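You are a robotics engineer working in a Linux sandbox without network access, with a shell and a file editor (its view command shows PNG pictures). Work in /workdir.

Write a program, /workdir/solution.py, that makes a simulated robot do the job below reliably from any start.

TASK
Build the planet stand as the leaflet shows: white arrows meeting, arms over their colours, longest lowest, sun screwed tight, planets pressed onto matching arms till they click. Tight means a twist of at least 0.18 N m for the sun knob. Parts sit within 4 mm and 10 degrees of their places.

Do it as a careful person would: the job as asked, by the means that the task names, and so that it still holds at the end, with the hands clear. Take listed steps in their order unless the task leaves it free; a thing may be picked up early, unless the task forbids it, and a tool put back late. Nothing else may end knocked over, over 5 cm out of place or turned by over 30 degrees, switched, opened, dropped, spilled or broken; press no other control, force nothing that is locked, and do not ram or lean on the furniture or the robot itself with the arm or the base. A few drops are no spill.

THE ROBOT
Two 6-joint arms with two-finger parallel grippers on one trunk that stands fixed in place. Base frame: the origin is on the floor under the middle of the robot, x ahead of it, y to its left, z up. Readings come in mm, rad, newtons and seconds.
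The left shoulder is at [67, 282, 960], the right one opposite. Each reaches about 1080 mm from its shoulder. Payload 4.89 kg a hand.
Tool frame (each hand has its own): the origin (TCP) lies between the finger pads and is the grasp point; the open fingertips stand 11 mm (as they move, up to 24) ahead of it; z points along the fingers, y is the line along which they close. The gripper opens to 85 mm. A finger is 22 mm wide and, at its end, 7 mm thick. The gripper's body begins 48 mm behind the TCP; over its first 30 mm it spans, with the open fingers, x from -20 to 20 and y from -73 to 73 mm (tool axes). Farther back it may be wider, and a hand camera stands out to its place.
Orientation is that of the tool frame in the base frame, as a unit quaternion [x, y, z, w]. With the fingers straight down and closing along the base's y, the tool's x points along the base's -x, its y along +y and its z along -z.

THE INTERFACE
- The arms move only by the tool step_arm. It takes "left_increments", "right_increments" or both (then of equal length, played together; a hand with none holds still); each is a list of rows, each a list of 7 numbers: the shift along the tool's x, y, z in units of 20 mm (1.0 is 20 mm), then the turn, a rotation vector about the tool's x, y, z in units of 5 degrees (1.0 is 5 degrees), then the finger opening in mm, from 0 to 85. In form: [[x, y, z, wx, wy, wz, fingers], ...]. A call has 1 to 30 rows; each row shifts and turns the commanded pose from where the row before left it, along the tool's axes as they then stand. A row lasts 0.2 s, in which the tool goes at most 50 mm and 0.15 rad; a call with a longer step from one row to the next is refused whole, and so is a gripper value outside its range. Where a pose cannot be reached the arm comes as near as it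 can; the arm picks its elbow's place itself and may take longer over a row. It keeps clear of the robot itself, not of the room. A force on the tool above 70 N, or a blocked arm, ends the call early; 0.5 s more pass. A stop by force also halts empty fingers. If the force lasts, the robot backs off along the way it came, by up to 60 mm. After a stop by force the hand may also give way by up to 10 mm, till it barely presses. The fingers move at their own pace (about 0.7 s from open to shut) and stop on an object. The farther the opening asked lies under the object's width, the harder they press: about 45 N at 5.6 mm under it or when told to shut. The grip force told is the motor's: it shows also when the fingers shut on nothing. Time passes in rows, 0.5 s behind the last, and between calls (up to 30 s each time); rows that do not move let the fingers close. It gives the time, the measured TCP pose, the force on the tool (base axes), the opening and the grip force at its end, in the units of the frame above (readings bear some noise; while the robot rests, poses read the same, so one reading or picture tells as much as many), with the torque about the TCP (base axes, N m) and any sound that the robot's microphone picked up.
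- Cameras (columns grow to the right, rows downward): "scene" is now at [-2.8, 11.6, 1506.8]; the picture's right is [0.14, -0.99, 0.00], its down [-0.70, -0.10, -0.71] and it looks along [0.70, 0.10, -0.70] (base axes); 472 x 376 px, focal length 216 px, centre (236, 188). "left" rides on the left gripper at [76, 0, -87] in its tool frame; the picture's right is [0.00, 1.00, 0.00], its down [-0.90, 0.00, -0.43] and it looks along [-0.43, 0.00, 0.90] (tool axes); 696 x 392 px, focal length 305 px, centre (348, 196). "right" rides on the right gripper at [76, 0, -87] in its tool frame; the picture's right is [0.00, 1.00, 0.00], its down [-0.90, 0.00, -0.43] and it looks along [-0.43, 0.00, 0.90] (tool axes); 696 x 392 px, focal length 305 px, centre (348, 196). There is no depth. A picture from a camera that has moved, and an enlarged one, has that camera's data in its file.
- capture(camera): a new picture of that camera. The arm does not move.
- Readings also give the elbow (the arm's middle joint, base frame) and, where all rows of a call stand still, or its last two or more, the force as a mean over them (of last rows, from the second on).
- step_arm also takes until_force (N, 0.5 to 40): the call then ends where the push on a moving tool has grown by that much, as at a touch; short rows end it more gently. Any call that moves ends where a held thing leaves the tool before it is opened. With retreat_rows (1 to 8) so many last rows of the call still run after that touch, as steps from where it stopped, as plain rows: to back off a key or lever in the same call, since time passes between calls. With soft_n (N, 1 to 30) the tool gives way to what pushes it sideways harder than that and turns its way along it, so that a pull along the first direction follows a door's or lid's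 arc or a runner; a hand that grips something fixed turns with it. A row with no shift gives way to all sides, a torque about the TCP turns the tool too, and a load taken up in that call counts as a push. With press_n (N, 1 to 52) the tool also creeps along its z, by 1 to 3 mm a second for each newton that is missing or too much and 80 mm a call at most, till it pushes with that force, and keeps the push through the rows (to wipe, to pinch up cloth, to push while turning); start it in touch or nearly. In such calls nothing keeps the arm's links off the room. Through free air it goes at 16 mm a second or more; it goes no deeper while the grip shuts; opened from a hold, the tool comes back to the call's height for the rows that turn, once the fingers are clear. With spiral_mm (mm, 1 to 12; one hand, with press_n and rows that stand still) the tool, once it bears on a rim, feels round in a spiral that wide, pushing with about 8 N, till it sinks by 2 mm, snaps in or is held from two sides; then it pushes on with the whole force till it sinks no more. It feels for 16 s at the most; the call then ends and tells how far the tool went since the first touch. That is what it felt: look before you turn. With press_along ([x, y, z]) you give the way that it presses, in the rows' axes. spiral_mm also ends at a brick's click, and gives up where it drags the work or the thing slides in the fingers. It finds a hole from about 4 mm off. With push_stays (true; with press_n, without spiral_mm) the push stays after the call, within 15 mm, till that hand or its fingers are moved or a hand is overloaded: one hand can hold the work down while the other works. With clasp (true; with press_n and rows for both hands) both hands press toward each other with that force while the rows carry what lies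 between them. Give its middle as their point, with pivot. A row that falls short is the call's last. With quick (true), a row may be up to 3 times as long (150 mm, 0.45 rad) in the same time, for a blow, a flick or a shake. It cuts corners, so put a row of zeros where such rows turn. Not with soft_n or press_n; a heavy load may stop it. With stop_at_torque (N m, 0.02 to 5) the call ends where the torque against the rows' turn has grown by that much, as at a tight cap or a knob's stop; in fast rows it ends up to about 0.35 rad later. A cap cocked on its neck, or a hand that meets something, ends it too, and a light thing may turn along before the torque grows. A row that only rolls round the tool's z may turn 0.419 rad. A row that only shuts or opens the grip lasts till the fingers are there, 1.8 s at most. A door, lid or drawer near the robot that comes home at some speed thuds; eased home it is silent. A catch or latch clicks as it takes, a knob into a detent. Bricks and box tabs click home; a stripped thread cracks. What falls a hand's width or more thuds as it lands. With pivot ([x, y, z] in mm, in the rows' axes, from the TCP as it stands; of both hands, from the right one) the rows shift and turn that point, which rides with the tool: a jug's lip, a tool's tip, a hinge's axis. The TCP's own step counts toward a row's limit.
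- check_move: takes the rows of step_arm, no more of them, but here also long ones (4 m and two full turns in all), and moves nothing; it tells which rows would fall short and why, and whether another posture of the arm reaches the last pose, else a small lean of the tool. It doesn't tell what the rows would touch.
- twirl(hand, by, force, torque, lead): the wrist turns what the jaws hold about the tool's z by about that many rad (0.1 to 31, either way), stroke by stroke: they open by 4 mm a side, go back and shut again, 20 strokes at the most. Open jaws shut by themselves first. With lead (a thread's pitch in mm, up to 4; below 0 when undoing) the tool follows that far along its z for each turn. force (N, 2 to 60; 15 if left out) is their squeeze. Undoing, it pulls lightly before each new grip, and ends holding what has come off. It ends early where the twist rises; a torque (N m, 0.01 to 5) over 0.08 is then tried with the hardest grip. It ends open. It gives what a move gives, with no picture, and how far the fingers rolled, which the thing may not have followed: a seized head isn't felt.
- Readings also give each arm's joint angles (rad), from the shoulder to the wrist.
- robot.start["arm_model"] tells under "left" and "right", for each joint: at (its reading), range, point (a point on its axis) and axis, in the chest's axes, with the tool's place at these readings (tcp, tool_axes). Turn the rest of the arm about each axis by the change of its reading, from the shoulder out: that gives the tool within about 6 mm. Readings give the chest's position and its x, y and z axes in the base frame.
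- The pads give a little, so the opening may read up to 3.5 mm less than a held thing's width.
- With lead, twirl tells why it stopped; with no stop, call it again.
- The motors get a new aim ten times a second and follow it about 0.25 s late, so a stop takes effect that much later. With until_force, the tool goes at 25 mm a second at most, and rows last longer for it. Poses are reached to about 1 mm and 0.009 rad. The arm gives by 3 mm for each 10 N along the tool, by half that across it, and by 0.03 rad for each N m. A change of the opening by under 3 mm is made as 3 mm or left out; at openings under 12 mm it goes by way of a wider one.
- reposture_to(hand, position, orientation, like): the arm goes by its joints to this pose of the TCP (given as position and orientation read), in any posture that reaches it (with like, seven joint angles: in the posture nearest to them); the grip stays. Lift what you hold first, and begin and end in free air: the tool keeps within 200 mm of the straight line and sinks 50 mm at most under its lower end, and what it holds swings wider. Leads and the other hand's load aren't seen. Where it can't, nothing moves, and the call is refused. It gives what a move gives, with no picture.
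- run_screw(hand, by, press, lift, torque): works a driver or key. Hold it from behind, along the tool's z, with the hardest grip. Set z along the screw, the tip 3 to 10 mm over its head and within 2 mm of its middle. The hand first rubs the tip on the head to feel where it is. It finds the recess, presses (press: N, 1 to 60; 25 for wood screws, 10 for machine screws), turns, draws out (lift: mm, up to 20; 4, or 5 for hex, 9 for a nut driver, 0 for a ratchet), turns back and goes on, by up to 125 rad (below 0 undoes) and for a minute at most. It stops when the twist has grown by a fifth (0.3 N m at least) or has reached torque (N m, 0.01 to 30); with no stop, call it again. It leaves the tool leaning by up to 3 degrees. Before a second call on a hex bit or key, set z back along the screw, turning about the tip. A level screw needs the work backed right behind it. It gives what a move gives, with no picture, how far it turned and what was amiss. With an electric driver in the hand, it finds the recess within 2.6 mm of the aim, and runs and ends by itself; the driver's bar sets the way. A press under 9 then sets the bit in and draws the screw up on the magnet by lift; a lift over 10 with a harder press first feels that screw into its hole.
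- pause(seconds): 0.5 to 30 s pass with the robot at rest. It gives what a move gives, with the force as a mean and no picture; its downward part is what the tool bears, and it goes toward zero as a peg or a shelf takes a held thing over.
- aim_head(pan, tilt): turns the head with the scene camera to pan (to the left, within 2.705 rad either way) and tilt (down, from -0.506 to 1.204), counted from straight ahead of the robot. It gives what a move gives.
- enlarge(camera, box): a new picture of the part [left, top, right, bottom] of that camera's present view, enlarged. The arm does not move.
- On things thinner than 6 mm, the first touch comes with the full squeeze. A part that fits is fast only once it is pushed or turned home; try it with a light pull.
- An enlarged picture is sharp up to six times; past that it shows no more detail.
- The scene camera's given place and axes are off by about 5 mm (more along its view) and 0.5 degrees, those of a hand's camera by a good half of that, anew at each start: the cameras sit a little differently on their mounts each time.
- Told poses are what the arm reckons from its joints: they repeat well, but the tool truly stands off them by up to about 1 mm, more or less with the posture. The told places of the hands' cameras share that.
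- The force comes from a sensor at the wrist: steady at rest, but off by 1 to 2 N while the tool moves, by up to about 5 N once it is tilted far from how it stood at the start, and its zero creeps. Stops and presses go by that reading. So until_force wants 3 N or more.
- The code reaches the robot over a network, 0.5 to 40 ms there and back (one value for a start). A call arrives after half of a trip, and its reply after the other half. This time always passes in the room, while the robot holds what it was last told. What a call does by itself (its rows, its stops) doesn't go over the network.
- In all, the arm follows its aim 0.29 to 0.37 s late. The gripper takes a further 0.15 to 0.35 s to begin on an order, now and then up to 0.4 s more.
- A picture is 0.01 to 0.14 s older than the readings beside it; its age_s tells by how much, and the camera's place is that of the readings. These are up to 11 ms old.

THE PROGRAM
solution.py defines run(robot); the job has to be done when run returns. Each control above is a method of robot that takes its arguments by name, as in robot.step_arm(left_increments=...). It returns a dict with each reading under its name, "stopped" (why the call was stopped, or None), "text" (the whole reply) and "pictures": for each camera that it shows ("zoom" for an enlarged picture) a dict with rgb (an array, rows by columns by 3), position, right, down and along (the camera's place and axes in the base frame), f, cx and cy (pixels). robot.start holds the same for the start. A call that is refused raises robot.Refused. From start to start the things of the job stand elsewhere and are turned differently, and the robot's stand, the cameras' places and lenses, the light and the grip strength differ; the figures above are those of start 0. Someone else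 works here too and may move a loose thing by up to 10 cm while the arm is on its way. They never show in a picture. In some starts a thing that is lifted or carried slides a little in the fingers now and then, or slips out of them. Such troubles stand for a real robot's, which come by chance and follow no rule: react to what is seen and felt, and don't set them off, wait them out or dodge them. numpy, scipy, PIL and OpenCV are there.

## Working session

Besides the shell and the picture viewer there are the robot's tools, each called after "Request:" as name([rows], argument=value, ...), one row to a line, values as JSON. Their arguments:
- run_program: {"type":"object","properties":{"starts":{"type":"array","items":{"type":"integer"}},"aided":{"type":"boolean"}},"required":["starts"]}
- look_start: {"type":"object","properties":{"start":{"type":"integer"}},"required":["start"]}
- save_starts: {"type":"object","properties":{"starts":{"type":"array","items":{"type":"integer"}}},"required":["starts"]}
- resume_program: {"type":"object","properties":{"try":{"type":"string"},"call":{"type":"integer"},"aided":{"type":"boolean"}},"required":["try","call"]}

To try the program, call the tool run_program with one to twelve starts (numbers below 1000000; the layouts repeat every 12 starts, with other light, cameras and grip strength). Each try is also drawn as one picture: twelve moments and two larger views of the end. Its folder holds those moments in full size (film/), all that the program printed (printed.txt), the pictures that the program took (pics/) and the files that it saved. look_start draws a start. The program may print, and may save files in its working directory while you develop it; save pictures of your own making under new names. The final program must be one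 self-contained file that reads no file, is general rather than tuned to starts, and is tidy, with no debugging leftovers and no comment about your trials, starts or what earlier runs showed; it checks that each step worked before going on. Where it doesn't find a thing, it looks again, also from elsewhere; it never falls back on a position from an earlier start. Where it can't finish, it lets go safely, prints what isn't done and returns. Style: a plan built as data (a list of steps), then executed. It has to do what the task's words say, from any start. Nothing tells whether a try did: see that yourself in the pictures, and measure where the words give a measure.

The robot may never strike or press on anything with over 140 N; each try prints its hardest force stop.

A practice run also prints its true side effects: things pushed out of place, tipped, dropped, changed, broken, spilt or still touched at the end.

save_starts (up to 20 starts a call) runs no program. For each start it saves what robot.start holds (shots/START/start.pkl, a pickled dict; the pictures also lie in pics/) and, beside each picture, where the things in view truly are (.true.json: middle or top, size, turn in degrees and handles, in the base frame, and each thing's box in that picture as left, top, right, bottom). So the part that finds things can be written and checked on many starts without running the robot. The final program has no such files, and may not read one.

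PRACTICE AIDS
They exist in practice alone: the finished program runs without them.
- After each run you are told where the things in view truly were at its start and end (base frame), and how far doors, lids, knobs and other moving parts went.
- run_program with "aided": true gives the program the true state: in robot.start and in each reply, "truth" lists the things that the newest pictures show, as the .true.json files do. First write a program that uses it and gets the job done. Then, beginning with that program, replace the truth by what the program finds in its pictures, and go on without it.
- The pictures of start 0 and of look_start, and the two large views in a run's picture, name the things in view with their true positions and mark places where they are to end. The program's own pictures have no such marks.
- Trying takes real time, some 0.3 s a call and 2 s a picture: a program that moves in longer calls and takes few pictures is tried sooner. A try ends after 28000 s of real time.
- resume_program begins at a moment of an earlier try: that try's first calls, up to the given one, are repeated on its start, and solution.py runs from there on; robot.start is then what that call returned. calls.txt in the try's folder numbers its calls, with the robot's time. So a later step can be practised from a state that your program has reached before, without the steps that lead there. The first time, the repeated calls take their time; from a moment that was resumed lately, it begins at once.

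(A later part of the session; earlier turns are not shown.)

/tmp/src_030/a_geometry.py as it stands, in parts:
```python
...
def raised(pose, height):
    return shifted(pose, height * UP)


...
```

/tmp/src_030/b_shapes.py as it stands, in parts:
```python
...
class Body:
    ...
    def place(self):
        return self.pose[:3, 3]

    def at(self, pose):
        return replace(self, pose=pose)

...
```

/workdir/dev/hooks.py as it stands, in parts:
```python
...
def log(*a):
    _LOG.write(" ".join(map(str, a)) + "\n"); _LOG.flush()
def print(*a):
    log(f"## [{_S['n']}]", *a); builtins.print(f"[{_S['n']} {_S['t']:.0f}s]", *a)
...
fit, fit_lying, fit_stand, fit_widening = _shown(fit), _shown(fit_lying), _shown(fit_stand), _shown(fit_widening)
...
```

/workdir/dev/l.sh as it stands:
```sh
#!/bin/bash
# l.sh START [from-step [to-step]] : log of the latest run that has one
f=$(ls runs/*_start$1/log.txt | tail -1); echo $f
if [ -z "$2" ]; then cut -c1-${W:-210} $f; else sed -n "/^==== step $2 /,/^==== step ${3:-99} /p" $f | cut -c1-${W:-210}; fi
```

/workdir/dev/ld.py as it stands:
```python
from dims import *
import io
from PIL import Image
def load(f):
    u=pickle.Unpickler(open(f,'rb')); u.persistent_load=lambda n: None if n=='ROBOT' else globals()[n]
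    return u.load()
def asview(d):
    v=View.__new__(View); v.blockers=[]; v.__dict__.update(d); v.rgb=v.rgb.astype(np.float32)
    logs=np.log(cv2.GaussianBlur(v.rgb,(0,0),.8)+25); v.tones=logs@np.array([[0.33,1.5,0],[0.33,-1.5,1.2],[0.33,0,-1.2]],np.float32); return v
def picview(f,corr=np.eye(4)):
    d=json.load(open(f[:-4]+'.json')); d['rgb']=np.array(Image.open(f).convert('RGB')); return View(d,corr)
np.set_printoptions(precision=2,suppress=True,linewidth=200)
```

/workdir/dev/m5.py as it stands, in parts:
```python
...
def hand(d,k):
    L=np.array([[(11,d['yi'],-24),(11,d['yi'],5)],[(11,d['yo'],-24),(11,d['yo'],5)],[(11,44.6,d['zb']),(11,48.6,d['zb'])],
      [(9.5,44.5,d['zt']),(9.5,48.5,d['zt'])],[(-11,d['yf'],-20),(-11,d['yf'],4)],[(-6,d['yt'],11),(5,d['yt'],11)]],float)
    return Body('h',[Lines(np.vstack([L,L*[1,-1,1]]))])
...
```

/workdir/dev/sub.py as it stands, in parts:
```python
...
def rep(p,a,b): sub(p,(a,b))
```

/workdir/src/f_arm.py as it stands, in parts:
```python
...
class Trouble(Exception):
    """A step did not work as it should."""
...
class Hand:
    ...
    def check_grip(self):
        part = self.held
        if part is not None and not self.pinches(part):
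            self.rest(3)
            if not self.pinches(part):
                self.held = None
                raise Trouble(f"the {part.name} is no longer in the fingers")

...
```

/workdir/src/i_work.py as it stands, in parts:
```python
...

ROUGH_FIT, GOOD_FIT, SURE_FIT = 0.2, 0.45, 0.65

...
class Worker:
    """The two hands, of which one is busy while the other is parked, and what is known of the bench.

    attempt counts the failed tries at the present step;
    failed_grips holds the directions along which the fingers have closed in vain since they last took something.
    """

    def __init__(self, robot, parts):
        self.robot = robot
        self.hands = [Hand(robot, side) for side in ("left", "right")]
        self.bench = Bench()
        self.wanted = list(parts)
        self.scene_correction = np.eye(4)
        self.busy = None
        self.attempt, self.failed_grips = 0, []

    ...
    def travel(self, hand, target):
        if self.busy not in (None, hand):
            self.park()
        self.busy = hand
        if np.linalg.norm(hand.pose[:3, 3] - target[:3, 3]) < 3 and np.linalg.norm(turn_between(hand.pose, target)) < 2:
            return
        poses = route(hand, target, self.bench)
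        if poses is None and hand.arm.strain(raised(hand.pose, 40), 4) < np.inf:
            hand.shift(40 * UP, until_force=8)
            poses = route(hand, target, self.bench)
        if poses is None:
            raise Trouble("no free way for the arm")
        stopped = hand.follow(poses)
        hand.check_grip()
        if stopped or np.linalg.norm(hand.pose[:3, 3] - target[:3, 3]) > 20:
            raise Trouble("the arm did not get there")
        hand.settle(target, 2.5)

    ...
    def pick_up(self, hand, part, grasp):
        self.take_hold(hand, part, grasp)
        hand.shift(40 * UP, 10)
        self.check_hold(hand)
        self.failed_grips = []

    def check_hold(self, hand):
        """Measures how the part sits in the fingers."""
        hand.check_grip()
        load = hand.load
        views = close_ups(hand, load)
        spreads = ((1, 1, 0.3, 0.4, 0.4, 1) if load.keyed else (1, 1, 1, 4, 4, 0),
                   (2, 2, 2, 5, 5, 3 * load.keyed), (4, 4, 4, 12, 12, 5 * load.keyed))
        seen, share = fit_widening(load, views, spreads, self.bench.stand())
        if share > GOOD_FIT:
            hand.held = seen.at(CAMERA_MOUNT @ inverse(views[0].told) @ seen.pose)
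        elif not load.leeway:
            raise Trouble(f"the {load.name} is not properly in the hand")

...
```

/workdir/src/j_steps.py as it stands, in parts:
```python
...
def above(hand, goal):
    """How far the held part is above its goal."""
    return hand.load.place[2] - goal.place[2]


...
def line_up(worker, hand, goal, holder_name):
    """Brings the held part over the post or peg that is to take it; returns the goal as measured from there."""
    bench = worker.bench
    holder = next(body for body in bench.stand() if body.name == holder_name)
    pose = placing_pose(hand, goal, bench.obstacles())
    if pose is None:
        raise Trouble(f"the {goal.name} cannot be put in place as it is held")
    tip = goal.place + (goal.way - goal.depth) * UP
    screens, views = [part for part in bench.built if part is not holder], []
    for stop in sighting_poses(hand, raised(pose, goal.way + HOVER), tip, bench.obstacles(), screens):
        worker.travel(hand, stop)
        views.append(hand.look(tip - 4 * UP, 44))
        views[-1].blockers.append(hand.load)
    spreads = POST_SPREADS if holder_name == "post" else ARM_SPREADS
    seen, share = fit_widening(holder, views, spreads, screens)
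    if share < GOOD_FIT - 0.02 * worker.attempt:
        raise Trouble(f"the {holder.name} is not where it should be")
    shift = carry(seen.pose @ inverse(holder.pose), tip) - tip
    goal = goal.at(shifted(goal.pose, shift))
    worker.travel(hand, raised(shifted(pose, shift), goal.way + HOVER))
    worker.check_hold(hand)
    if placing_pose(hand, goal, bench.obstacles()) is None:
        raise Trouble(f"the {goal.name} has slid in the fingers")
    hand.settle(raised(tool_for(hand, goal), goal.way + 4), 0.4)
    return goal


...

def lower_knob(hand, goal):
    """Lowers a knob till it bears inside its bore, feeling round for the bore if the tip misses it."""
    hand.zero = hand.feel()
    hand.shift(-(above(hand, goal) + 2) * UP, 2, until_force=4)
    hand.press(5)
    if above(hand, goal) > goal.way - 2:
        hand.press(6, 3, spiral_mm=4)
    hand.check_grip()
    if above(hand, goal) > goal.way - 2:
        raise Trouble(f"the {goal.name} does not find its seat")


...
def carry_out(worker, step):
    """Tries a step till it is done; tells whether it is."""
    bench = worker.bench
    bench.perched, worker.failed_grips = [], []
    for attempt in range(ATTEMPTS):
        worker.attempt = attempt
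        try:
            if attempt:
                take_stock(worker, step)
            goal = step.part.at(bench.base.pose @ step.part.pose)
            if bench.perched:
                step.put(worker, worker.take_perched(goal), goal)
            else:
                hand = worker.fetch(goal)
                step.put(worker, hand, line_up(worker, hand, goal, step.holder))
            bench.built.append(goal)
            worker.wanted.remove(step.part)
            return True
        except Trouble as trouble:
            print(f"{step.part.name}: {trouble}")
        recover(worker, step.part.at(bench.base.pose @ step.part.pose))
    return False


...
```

View /tmp/m.png

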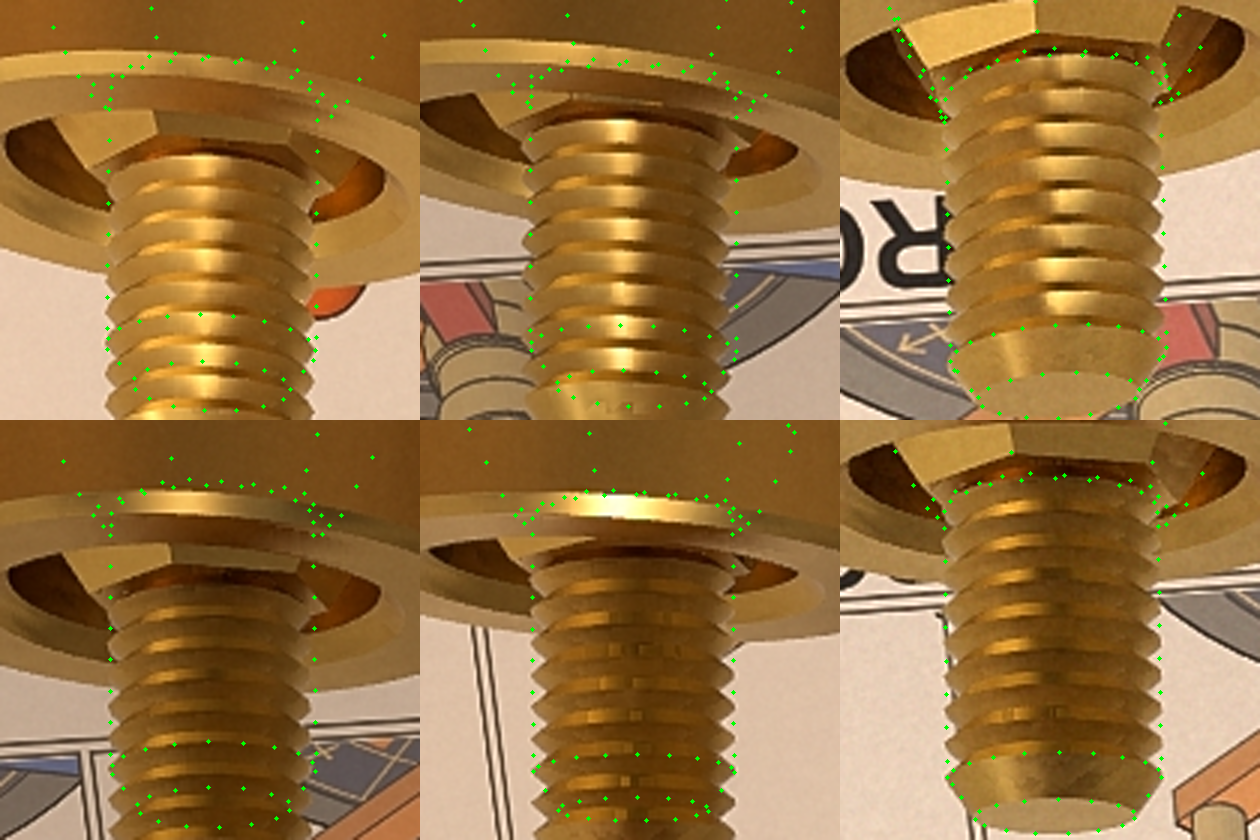

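```bash
cd /workdir && cat > /tmp/p1.py <<'EOF'
import sys,glob,re; sys.path.insert(0,'/workdir/dev')
from ld import *
rows=[]
for R in sorted(glob.glob('/workdir/runs/03[058]_start*')+glob.glob('/workdir/runs/029_start4*')):
    L=[l for l in open(R+'/log.txt') if 'line_up post' in l]
    for l in L:
        n=int(re.search(r'fit(\d+)',l)[1]); q=float(re.search(r'q=([\d.]+)',l)[1])
        _,body,views,a,res=load(R+f'/fits/{n:03d}.pkl')
        if len(a[1])<11: continue
        views=[asview(v) for v in views]
        out=[]
        for dz in (-2,0,2,4):
            s,qq=fit(body.at(raised(body.pose,dz)),views,(1.5,1.5,.7,0,0,0),a[1]); out.append(f'{qq:.2f} {(s.place-body.place).round(1)}'.ljust(22))
        print(R[-11:],round(body.place[2],1),*out)
EOF
python3 /tmp/p1.py
```

```text
029_start40 772.1 0.54 [-0.   0.5 -2.2]  0.72 [2.  0.3 0.7]     0.70 [1.7 0.3 0.9]     0.41 [-1.5  1.3  3.3] 
029_start41 772.8 0.59 [ 2.6 -0.7 -0.7]  0.43 [ 0.8 -0.1 -0. ]  0.45 [-0.4  0.6  0.6]  0.44 [0.1 0.2 4.2]    
029_start42 771.8 0.43 [ 0.4  0.3 -2.1]  0.66 [2.1 0.2 1.1]     0.61 [0.3 0.3 1.6]     0.51 [-1.   0.5  2. ] 
029_start43 773.1 0.55 [ 2.  -0.6 -0.5]  0.55 [ 1.  -0.4 -0.1]  0.56 [-1.9 -0.3  0.8]  0.35 [ 0.7 -0.8  4.2] 
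029_start44 772.1 0.40 [-0.2  0.  -1.5]  0.60 [1.6 0.1 0.6]     0.58 [1.3 0.2 0.6]     0.31 [-0.   0.7  3.4] 
029_start45 772.2 0.44 [-1.1 -0.8 -1.6]  0.61 [ 1.2 -0.9  0.5]  0.54 [-0.5 -0.2  0.9]  0.39 [ 0.4 -1.1  3.2] 
029_start46 771.8 0.49 [ 0.1  0.9 -1.8]  0.57 [0.9 0.5 1.4]     0.58 [-0.4  1.1  1.8]  0.64 [-0.6  1.2  1.9] 
029_start47 772.5 0.48 [ 1.2 -0.8 -2.2]  0.55 [ 0.7 -0.5  0.8]  0.57 [ 0.5 -0.4  0.9]  0.44 [0.3 0.2 3.6]    
030_start49 772.7 0.44 [-0.1 -0.2 -2.7]  0.61 [ 1.5 -0.5  0.4]  0.53 [ 0.3 -0.   0.8]  0.35 [ 0.3 -0.1  4.7] 
030_start53 773.1 0.48 [ 1.8 -1.3 -0.2]  0.55 [ 0.7 -0.7  0.3]  0.49 [-0.8 -0.2  0.8]  0.35 [ 0.6 -0.9  4.3] 
030_start54 772.7 0.40 [ 0.5  0.1 -2.2]  0.57 [0.2 0.1 0.4]     0.56 [-0.5  0.2  0.5]  0.40 [-0.8  1.   2.3] 
030_start56 772.8 0.52 [ 2.5 -0.1 -1.2]  0.62 [2.7 0.  0.4]     0.65 [2.6 0.1 0.4]     0.44 [-1.1 -0.2  5.2] 
030_start57 772.0 0.42 [-0.3 -1.6 -2.4]  0.53 [ 2.1 -1.9  1.5]  0.48 [ 0.4 -1.1  1.7]  0.38 [-0.3 -1.6  4.5] 
030_start58 772.0 0.44 [ 0.6 -2.  -1.3]  0.52 [ 2.1 -2.6  1.3]  0.41 [ 0.1 -1.8  2.3]  0.39 [-1.3 -1.2  2.8] 
030_start58 772.0 0.38 [ 0.3 -2.3 -1.4]  0.62 [ 1.6 -2.7  1.9]  0.60 [ 1.1 -2.5  2.1]  0.54 [ 0.3 -2.3  2.3] 
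030_start58 772.0 0.44 [ 0.3 -1.8 -1.4]  0.46 [ 0.1 -2.4 -0.1]  0.52 [ 0.9 -2.7  2.2]  0.40 [-2.1 -0.9  3.5] 
030_start58 772.0 0.41 [ 0.1 -2.3 -1.6]  0.39 [-1.1 -1.4 -0.4]  0.53 [-0.3 -2.2  2.2]  0.52 [-1.6 -1.7  2.5] 
030_start58 772.0 0.46 [-0.3 -2.9 -1. ]  0.56 [ 2.3 -3.   1.5]  0.48 [ 1.6 -2.8  1.8]  0.40 [-0.4 -1.8  2.4] 
030_start59 773.0 0.54 [ 2.2 -0.4 -0.3]  0.68 [-1.4 -0.1  0.6]  0.65 [-1.9 -0.1  0.8]  0.44 [0.2 0.1 4.5]    
035_start50 771.1 0.41 [ 1.7 -1.7 -0.4]  0.47 [-0.1 -0.8  0.4]  0.44 [ 1.9 -1.7  3.3]  0.51 [-0.8 -0.6  4.1] 
035_start50 771.1 0.38 [-0.1 -0.4 -2.4]  0.40 [ 2.  -1.   1.1]  0.46 [ 0.4 -0.4  3.7]  0.45 [-0.3 -0.2  3.9] 
035_start50 771.1 0.32 [-0.2 -0.7 -2.2]  0.54 [ 1.  -1.2  0.5]  0.48 [ 1.9 -1.6  3.2]  0.47 [ 1.3 -1.3  3.4] 
035_start50 771.1 0.33 [ 0.5 -1.1 -1.5]  0.47 [ 1.9 -2.   1.3]  0.50 [ 1.7 -1.5  3.1]  0.49 [ 1.2 -1.4  3.3] 
038_start58 772.0 0.59 [ 2.8 -2.8 -0.5]  0.59 [ 1.8 -2.4  0.4]  0.55 [ 1.4 -2.2  1. ]  0.46 [-1.2 -1.7  3.3] 
```

```bash
cd /workdir && W=175 dev/l.sh 51 | grep -E "^##|fit[0-9]|grasp |FORCE|take_hold|pick_up|left the" | grep -v -E "look_round|spot_base|measure_base|travel<close" | head -60; echo; W=175 dev/l.sh 56 | grep -E "^##|fit[0-9]|grasp |FORCE|take_hold|pick_up|left the" | grep -v -E "look_round|spot_base|measure_base|travel<close" | head -40
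```

```text
   fit2 locate grey arm q=0.42 at [923.39 -33.53 784.65] d [-23.69 -19.15  30.93] rot [12.78 83.39  6.77] tilt 84.3 yaw -94.8
   fit4 locate grey arm q=0.38 at [935.38 -24.74 755.04] d [-4.2   2.14  1.32] rot [-3.4  13.54 10.3 ] tilt 13.9 yaw -88.2
   fit6 locate grey arm q=0.37 at [943.09 -32.94 754.61] d [-1.49 -1.06  0.89] rot [-1.85 16.    3.98] tilt 16.1 yaw -97.4
   fit8 locate grey arm q=0.43 at [928.9  -28.22 777.72] d [-0.25  0.83 -0.  ] rot [-0.    0.    0.44] tilt 0.0 yaw -89.6
   fit10 locate grey arm q=0.62 at [928.76 -32.84 788.21] d [-0.39 -3.79 10.49] rot [11.43  6.15  1.89] tilt 13.0 yaw -76.5
   fit12 locate grey arm q=0.44 at [936.69 -24.37 762.46] d [-7.46 -1.57  8.74] rot [ 13.08 109.65   2.46] tilt 110.4 yaw -93.8
   grasp grey arm 5.22 right (26, 180) 2.5s
   fit13 close_in grey arm q=0.42 at [926.43 -34.06 785.56] d [-2.33 -1.22 -2.64] rot [ 3.45  1.95 -1.64] tilt 16.9 yaw -78.4
## [508] grey arm: the grey arm has moved
   fit17 locate grey arm q=0.50 at [938.87 -22.61 762.6 ] d [ 10.11   3.98 -15.12] rot [10.77 94.31  3.51] tilt 94.9 yaw -94.2
   fit19 locate grey arm q=0.47 at [926.55 -27.46 778.87] d [-12.21   1.63  25.15] rot [22.08 16.59 11.56] tilt 27.6 yaw -87.6
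   fit21 locate grey arm q=0.82 at [926.46 -27.16 780.43] d [-2.3   3.18  2.72] rot [20.9  18.22  3.91] tilt 27.7 yaw -76.9
   grasp grey arm inf None None 0.5s
   grasp grey arm inf None None 0.4s
   grasp grey arm 3.2 right (36, 180) 0.4s
   fit22 close_in grey arm q=0.78 at [926.42 -26.96 780.51] d [-0.04  0.2   0.08] rot [0.14 0.22 1.38] tilt 28.0 yaw -75.6
531 1350s r close_in<take_hold n=4 {'until_force': 5} 940.0 -88.2 787.0 F 1.6 -0.2 -1.0 T 0.09 0.14 0.1 w 28.8 0.1  
532 1352s r rest<grip<take_hold<pick_up n=1  940.0 -88.2 787.1 F 1.6 -0.3 -0.5 T 0.1 0.13 0.1 w 11.2 40.1  
533 1353s r shift<pick_up n=4  939.8 -88.1 826.8 F 1.4 -0.3 -2.1 T 0.09 0.09 0.07 w 11.2 39.5  
   fit23 check_hold grey arm q=0.73 at [925.77 -27.88 819.4 ] d [-0.34 -1.16 -0.72] rot [ 0.12 -0.45 -0.11] tilt 27.6 yaw -75.5
538 1367s r set_down<lay_aside n=8 {'until_force': 4} 751.8 -257.6 784.5 F -1.0 -0.1 0.2 T 0.03 -0.1 0.05 w 11.2 39.7 stopped in row 8 (right hand): FORCE 
   fit25 locate grey arm q=0.86 at [ 792.76 -294.95  753.71] d [ 2.32  1.86 -0.01] rot [-0.01  0.01  5.57] tilt 0.0 yaw 146.6
   grasp grey arm 3.63 right (31, 180) 0.9s
   fit26 close_in grey arm q=0.71 at [ 792.87 -295.12  753.55] d [ 0.11 -0.16 -0.16] rot [ 0.04  0.04 -0.31] tilt 0.1 yaw 146.3
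549 1382s r close_in<take_hold n=4 {'until_force': 5} 788.1 -290.9 775.2 F -0.2 -0.7 0.2 T 0.1 -0.06 0.03 w 38.4 0.0  
550 1384s r rest<grip<take_hold<pick_up n=1  788.1 -290.9 775.2 F -0.4 -0.6 0.2 T 0.1 -0.07 0.04 w 27.6 39.4  
551 1385s r shift<pick_up n=5  788.2 -291.6 815.4 F 0.2 -1.3 -1.6 T 0.12 -0.05 0.04 w 27.6 40.3  
   fit27 check_hold grey arm q=0.71 at [ 792.82 -295.77  793.15] d [-0.56 -0.58 -0.59] rot [0.32 0.44 0.08] tilt 0.6 yaw 146.3
554 1389s r travel<line_up n=30  793.2 -256.6 815.2 F 0.3 -0.6 -0.8 T 0.07 -0.04 -0.02 w 0.0 31.9 stopped in row 6 (right hand): the held thing left the tool 
## [555] grey arm: the grey arm is no longer in the fingers
   fit30 inspect grey arm q=0.27 at [859.91  38.14 867.67] d [-0.63  2.12 -3.05] rot [-1.48  1.89 -0.3 ] tilt 2.4 yaw -90.5
   fit31 inspect grey arm q=0.23 at [859.89  35.57 874.77] d [-0.65 -0.45 -0.95] rot [-0.37 -0.03  0.12] tilt 0.4 yaw -90.1
   fit32 inspect grey arm q=0.22 at [859.75  36.48 878.35] d [-0.8   0.47 -2.36] rot [ 1.35 -0.45 -0.51] tilt 1.4 yaw -90.7
   fit33 inspect grey arm q=0.23 at [860.    35.61 884.85] d [-0.54 -0.4  -0.87] rot [ 1.23 -0.29  0.26] tilt 1.3 yaw -89.9
   fit34 inspect grey arm q=0.21 at [861.8   38.17 890.82] d [1.26 2.16 0.1 ] rot [ 1.92  1.37 -0.65] tilt 2.4 yaw -90.9
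   fit35 inspect grey arm q=0.23 at [861.6   37.1  896.51] d [1.06 1.09 0.79] rot [0.43 1.55 0.01] tilt 1.6 yaw -90.2
   fit36 inspect grey arm q=0.20 at [861.4   37.22 900.56] d [ 0.86  1.21 -0.16] rot [0.47 0.81 0.22] tilt 0.9 yaw -90.0
   fit38 locate grey arm q=0.82 at [ 793.88 -276.84  753.68] d [ 1.38  1.88 -0.04] rot [ 0.01 -0.    7.12] tilt 0.0 yaw 157.1
   grasp grey arm 3.62 right (31, 180) 1.2s
   fit39 close_in grey arm q=0.71 at [ 793.17 -276.13  753.5 ] d [-0.71  0.72 -0.18] rot [0.02 0.04 0.42] tilt 0.0 yaw 157.5
583 1433s r close_in<take_hold n=4 {'until_force': 5} 787.6 -274.4 775.1 F 0.2 -0.7 0.5 T 0.09 0.03 0.04 w 38.0 0.0  
584 1434s r rest<grip<take_hold<pick_up n=1  787.7 -274.2 775.3 F -0.1 -0.3 0.6 T 0.05 -0.04 0.02 w 27.6 39.6  
585 1436s r shift<pick_up n=5  787.7 -274.3 815.3 F -0.2 -1.3 -1.5 T 0.14 -0.1 0.05 w 27.6 39.8  
   fit40 check_hold grey arm q=0.72 at [ 793.39 -277.53  793.17] d [ 0.4  -0.89 -0.33] rot [ 0.27  0.55 -0.82] tilt 0.7 yaw 156.7
588 1443s r travel<line_up n=30  806.2 -155.3 816.0 F 1.5 0.0 -0.6 T 0.04 0.14 0.07 w 0.0 32.4 stopped in row 18 (right hand): the held thing left the tool 
## [589] grey arm: the grey arm is no longer in the fingers
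   fit43 inspect grey arm q=0.26 at [860.09  37.81 867.65] d [-0.6   2.   -3.07] rot [-2.07  2.1   0.33] tilt 2.9 yaw -89.8
   fit44 inspect grey arm q=0.22 at [860.07  35.3  874.71] d [-0.62 -0.51 -1.01] rot [-0.21  0.33  0.27] tilt 0.4 yaw -89.9
   fit45 inspect grey arm q=0.23 at [859.    35.86 877.58] d [-1.7   0.04 -3.14] rot [ 0.64 -0.6  -1.33] tilt 0.9 yaw -91.5
   fit46 inspect grey arm q=0.23 at [860.24  35.35 885.26] d [-0.46 -0.46 -0.46] rot [ 1.67 -0.64 -0.01] tilt 1.8 yaw -90.2
   fit47 inspect grey arm q=0.21 at [861.95  37.7  891.17] d [1.26 1.88 0.45] rot [ 1.42  1.31 -0.03] tilt 1.9 yaw -90.2
   fit48 inspect grey arm q=0.21 at [862.3   36.95 897.1 ] d [1.6  1.14 1.38] rot [ 0.69  0.42 -0.19] tilt 0.8 yaw -90.4
   fit49 inspect grey arm q=0.20 at [860.83  37.2  899.49] d [ 0.14  1.39 -1.23] rot [-1.44  0.21  0.16] tilt 1.5 yaw -90.0
   fit51 locate grey arm q=0.82 at [ 803.31 -170.17  753.68] d [-2.3   0.15 -0.04] rot [-0.    0.01  5.82] tilt 0.0 yaw -138.2
   grasp grey arm 3.63 right (31, 180) 1.4s
   fit52 close_in grey arm q=0.53 at [ 801.53 -171.98  753.57] d [-1.77 -1.81 -0.11] rot [-0.01  0.01 -0.07] tilt 0.0 yaw -138.2
616 1486s r close_in<take_hold n=4 {'until_force': 5} 797.3 -175.6 775.5 F 1.8 -1.0 -0.7 T 0.14 0.16 0.15 w 38.0 0.0  
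617 1487s r rest<grip<take_hold<pick_up n=1  797.2 -175.6 775.8 F 1.3 -0.4 -0.2 T 0.15 0.12 0.14 w 27.6 39.9  
618 1489s r shift<pick_up n=5  797.3 -175.9 815.3 F 2.0 -0.3 -2.1 T 0.11 0.12 0.09 w 27.6 40.1  
   fit53 check_hold grey arm q=0.73 at [ 803.59 -171.3   792.7 ] d [ 2.06  0.91 -0.36] rot [-0.37  0.49 -0.65] tilt 0.7 yaw -139.0

   fit2 locate orange planet q=0.71 at [841.7  315.68 764.9 ] d [ 0.1  -0.3  -0.88] rot [-27.4  134.81  -6.84] tilt 137.4 yaw -151.0
   grasp orange planet inf None None 0.2s
   grasp orange planet 4.18 left (120, 180) 0.6s
   fit3 close_in orange planet q=0.58 at [841.17 315.69 765.27] d [-0.53  0.01  0.37] rot [ 1.   -0.71  0.87] tilt 136.6 yaw -150.6
584 1616s l close_in<take_hold n=4 {'until_force': 5} 845.3 316.5 778.5 F 0.6 0.1 0.5 T -0.01 0.08 0.01 w 44.8 0.1  {'stops so far': '2, the hardest at 92 N'}
585 1618s l rest<grip<take_hold<pick_up n=1  845.4 316.5 778.9 F 0.2 -0.2 3.2 T 0.02 0.1 -0.03 w 33.6 34.4  {'stops so far': '2, the hardest at 92 N'}
586 1620s l shift<pick_up n=5  845.3 316.2 818.2 F 0.7 0.0 -0.1 T -0.01 0.11 -0.03 w 2.8 1.6 stopped in row 5 (left hand): the held thing left the tool {'stops so far': '2, th
587 1621s l rest<check_grip<check_hold<pick_up n=3  845.2 316.2 818.1 F 1.0 -0.4 0.0 T 0.04 0.15 -0.05 w 0.0 28.3  {'stops so far': '2, the hardest at 92 N'}
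## [587] orange planet: the orange planet is no longer in the fingers
   fit6 inspect orange planet q=0.11 at [1000.12   82.9   850.91] d [-0.56  0.64 -0.07] rot [ 0. -0. -0.] tilt 0.0 yaw 89.9
   fit7 inspect orange planet q=0.11 at [1001.82   82.51  857.38] d [1.14 0.24 1.4 ] rot [-0.  0.  0.] tilt 0.0 yaw 89.9
   fit9 locate orange planet q=0.97 at [862.24 334.48 764.24] d [ 1.01  0.1  -1.54] rot [-55.12 -38.84   5.15] tilt 67.4 yaw 24.5
   grasp orange planet 4.39 left (30, 180) 2.3s
   fit10 close_in orange planet q=0.97 at [861.58 334.67 764.63] d [-0.66  0.2   0.39] rot [1.05 0.69 0.25] tilt 66.2 yaw 24.0
612 1660s l close_in<take_hold n=4 {'until_force': 5} 856.2 340.9 774.9 F 0.8 -0.9 1.3 T 0.18 0.17 0.06 w 44.8 0.0  {'stops so far': '2, the hardest at 92 N'}
613 1662s l rest<grip<take_hold<pick_up n=1  856.1 340.9 775.1 F 1.0 -0.7 1.6 T 0.16 0.16 0.03 w 32.0 34.3  {'stops so far': '2, the hardest at 92 N'}
614 1664s l shift<pick_up n=5  856.1 340.8 815.0 F 1.2 -0.6 -0.4 T 0.09 0.15 -0.03 w 32.0 34.8  {'stops so far': '2, the hardest at 92 N'}
   fit11 check_hold orange planet q=0.96 at [861.12 334.54 804.  ] d [-0.29  0.09 -0.52] rot [-0.78 -0.45 -0.29] tilt 67.1 yaw 24.2
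   fit12 line_up orange arm q=0.46 at [910.35 134.46 810.98] d [-0.33  0.06  0.2 ] rot [-0.22 -0.37 -0.75] tilt 0.4 yaw -30.8
   fit13 check_hold orange planet q=0.40 at [1000.83   82.46  874.44] d [0.02 0.12 0.12] rot [-1.5   0.67  0.01] tilt 1.5 yaw -120.0
## [622] orange planet: the orange planet is not properly in the hand
   fit14 check_hold orange planet q=0.94 at [1000.36   82.8   967.53] d [ 0.05 -0.34  0.11] rot [ 0.21 -0.46 -0.  ] tilt 0.5 yaw -120.0
629 1716s l set_down<get_clear n=8 {'until_force': 4} 810.5 375.1 775.5 F 0.8 -0.6 1.7 T 0.09 0.07 0.09 w 32.0 35.2 stopped in row 8 (left hand): FORCE {'stops so far': '2, th
   fit20 locate orange planet q=0.99 at [818.46 374.3  764.32] d [ 1.58  0.44 -1.46] rot [ -9.51 -67.    -6.49] tilt 67.6 yaw -0.4
   grasp orange planet 4.97 left (40, 150) 2.1s
   fit21 close_in orange planet q=0.97 at [818.12 373.75 764.73] d [-0.33 -0.55  0.41] rot [ 0.11  0.8  -0.14] tilt 66.8 yaw -0.7
647 1743s l close_in<take_hold n=4 {'until_force': 5} 812.4 377.9 776.3 F 1.1 -0.7 1.3 T 0.15 0.19 0.05 w 44.4 0.1  {'stops so far': '2, the hardest at 92 N'}
648 1745s l rest<grip<take_hold<pick_up n=1  812.3 378.0 775.9 F 0.0 -0.1 0.9 T 0.05 0.06 0.02 w 33.2 34.8  {'stops so far': '2, the hardest at 92 N'}
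649 1747s l shift<pick_up n=5  812.0 378.1 815.7 F 0.5 -0.2 -0.4 T 0.04 0.07 0.01 w 33.2 34.8  {'stops so far': '2, the hardest at 92 N'}
   fit22 check_hold orange planet q=0.87 at [818.08 373.56 803.98] d [ 0.24 -0.32 -0.55] rot [-0.09  0.06 -0.25] tilt 66.8 yaw -0.8
   fit23 line_up orange arm q=0.72 at [910.91 133.52 811.04] d [ 0.2  -0.77  0.26] rot [-0.05 -0.09 -0.35] tilt 0.1 yaw -30.4
   fit24 check_hold orange planet q=0.73 at [1000.33   81.97  874.19] d [-0.52 -0.11  0.02] rot [ 0.17 -1.05 -0.  ] tilt 0.9 yaw -179.9
661 1768s l shift<lower_knob n=7 {'until_force': 4} 993.1 79.3 867.0 F -0.8 -1.0 -1.3 T 0.19 0.01 0.12 w 32.8 34.7 stopped in row 6 (left hand): FORCE {'stops so far': '2, the
```

```bash
cd /workdir && python3 - <<'EOF'
import sys; sys.path.insert(0,'/workdir/dev')
from sub import *
I='src/i_work.py'; J='src/j_steps.py'
rep(J,'share < GOOD_FIT - 0.02 * worker.attempt','share < FAIR_FIT')
rep(J,'''        worker.attempt = attempt
''','')
rep(I,'self.attempt, self.failed_grips = 0, []','self.failed_grips = []')
rep(I,'''    attempt counts the failed tries at the present step;
''','')
rep(I,'ROUGH_FIT, GOOD_FIT, SURE_FIT = 0.2, 0.45, 0.65','ROUGH_FIT, FAIR_FIT, GOOD_FIT, SURE_FIT = 0.2, 0.33, 0.45, 0.65')
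rep(I,'''        if share > GOOD_FIT:
            hand.held =''','''        if share > (FAIR_FIT if np.linalg.norm(seen.place - load.place) < 1.5 else GOOD_FIT):
            hand.held =''')
rep(J,'''    hand.check_grip()
    if above(hand, goal) > goal.way - 2:
        raise Trouble(f"the {goal.name} does not find its seat")
''','''    hand.check_grip()
''')
rep(J,'''    lower_knob(hand, goal)
    for force in''','''    lower_knob(hand, goal)
    if above(hand, goal) > goal.way - 2 and "snap" not in hand.heard:
        raise Trouble(f"the {goal.name} does not find its peg")
    for force in''')
EOF
cat runs/029_start*/log.txt runs/03*_start*/log.txt | grep "spiral" | sed -E 's/.*(catch_thread|press_on).* w [0-9.]+ [0-9.]+ /\1 /' | cut -c1-230 | head -40
```

```text
catch_thread  {'the left tool went since the first touch': [-1.4, 1.2, -0.3]}
catch_thread stopped in row 3 (left hand): it sank and bears again, or is held from {'the left tool went since the first touch': [-0.4, 1.1, -3.3]}
catch_thread stopped in row 3 (left hand): it sank and bears again, or is held from {'the left tool went since the first touch': [-1.7, 2.9, -4.8]}
catch_thread stopped in row 3 (left hand): it sank and bears again, or is held from {'the left tool went since the first touch': [1.3, 1.6, 0.2]}
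catch_thread stopped in row 3 (left hand): it sank and bears again, or is held from {'the left tool went since the first touch': [-2.6, 1.6, -4.9]}
press_on stopped in row 3 (left hand): it sank and bears again, or is held from {'the left tool went since the first touch': [1.3, -0.4, -4.1]}
press_on stopped in row 3 (right hand): it sank and bears again, or is held fro {'the right tool went since the first touch': [-1.4, -1.2, -3.8]}
catch_thread stopped in row 3 (left hand): it sank and bears again, or is held from {'the left tool went since the first touch': [0.0, 0.0, 0.0]}
press_on stopped in row 3 (left hand): it sank and bears again, or is held from {'the left tool went since the first touch': [2.1, 1.3, -5.3]}
press_on  {'the left tool went since the first touch': [-3.6, 0.7, -1.7]}
catch_thread stopped in row 3 (left hand): it sank and bears again, or is held from {'the left tool went since the first touch': [-2.0, 1.7, -4.8]}
press_on stopped in row 3 (right hand): it sank and bears again, or is held fro {'the right tool went since the first touch': [1.2, 0.5, -4.5]}
press_on stopped in row 3 (left hand): it sank and bears again, or is held from {'the left tool went since the first touch': [-0.9, 0.2, -3.7]}
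press_on stopped in row 3 (left hand): it sank and bears again, or is held from {'the left tool went since the first touch': [1.5, 0.5, -5.4]}
press_on stopped in row 3 (left hand): it sank and bears again, or is held from {'the left tool went since the first touch': [-0.2, 0.6, -4.4]}
press_on stopped in row 3 (right hand): it sank and bears again, or is held fro {'the right tool went since the first touch': [0.8, 0.4, -3.7]}
press_on stopped in row 3 (right hand): it sank and bears again, or is held fro {'the right tool went since the first touch': [0.4, -0.1, -4.7]}
catch_thread stopped in row 3 (left hand): it sank and bears again, or is held from {'the left tool went since the first touch': [-2.3, 0.8, -4.7]}
catch_thread stopped in row 3 (left hand): it sank and bears again, or is held from {'the left tool went since the first touch': [-0.2, 3.6, -5.1]}
catch_thread stopped in row 3 (left hand): it sank and bears again, or is held from {'the left tool went since the first touch': [-0.4, 0.6, -3.3]}
press_on stopped in row 3 (left hand): it sank and bears again, or is held from {'the left tool went since the first touch': [2.9, 1.4, -6.0]}
press_on stopped in row 3 (left hand): it sank and bears again, or is held from {'the left tool went since the first touch': [1.5, 0.2, 0.2]}
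catch_thread stopped in row 3 (left hand): it sank and bears again, or is held from {'the left tool went since the first touch': [-0.2, 2.4, -4.9]}
press_on stopped in row 3 (left hand): it sank and bears again, or is held from {'the left tool went since the first touch': [2.4, -0.2, -6.2]}
press_on stopped in row 3 (right hand): it sank and bears again, or is held fro {'the right tool went since the first touch': [1.9, 1.2, -3.0]}
catch_thread stopped in row 3 (left hand): it sank and bears again, or is held from {'the left tool went since the first touch': [1.6, 1.6, -5.0]}
press_on stopped in row 3 (left hand): it sank and bears again, or is held from {'the left tool went since the first touch': [1.4, -0.2, -4.1]}
press_on stopped in row 3 (left hand): it sank and bears again, or is held from {'the left tool went since the first touch': [2.6, -0.3, -6.0]}
catch_thread stopped in row 3 (left hand): it sank and bears again, or is held from {'the left tool went since the first touch': [-1.9, 0.6, -4.0]}
press_on stopped in row 3 (left hand): it sank and bears again, or is held from {'the left tool went since the first touch': [1.4, 0.1, -5.4], 'stops so far': '2, the hardest at 92 N'}
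catch_thread stopped in row 3 (left hand): it sank and bears again, or is held from {'the left tool went since the first touch': [0.7, 1.1, -3.3]}
catch_thread  {'the left tool went since the first touch': [2.1, 0.5, 0.0]}
catch_thread  {'the left tool went since the first touch': [-1.1, 1.8, 0.4]}
catch_thread stopped in row 3 (left hand): it sank and bears again, or is held from {'the left tool went since the first touch': [-0.2, 0.7, -2.9]}
catch_thread stopped in row 3 (left hand): it sank and bears again, or is held from {'the left tool went since the first touch': [-1.1, 2.3, -5.0]}
catch_thread stopped in row 3 (left hand): it sank and bears again, or is held from {'the left tool went since the first touch': [-1.2, 0.9, -3.6]}
```

```bash
cd /workdir && sed -i 's/spiral_mm=4/spiral_mm=5/' src/j_steps.py && python3 dev/build.py --drops 0.22 && cp -r src /tmp/src_039
```

```text
2157 lines
```

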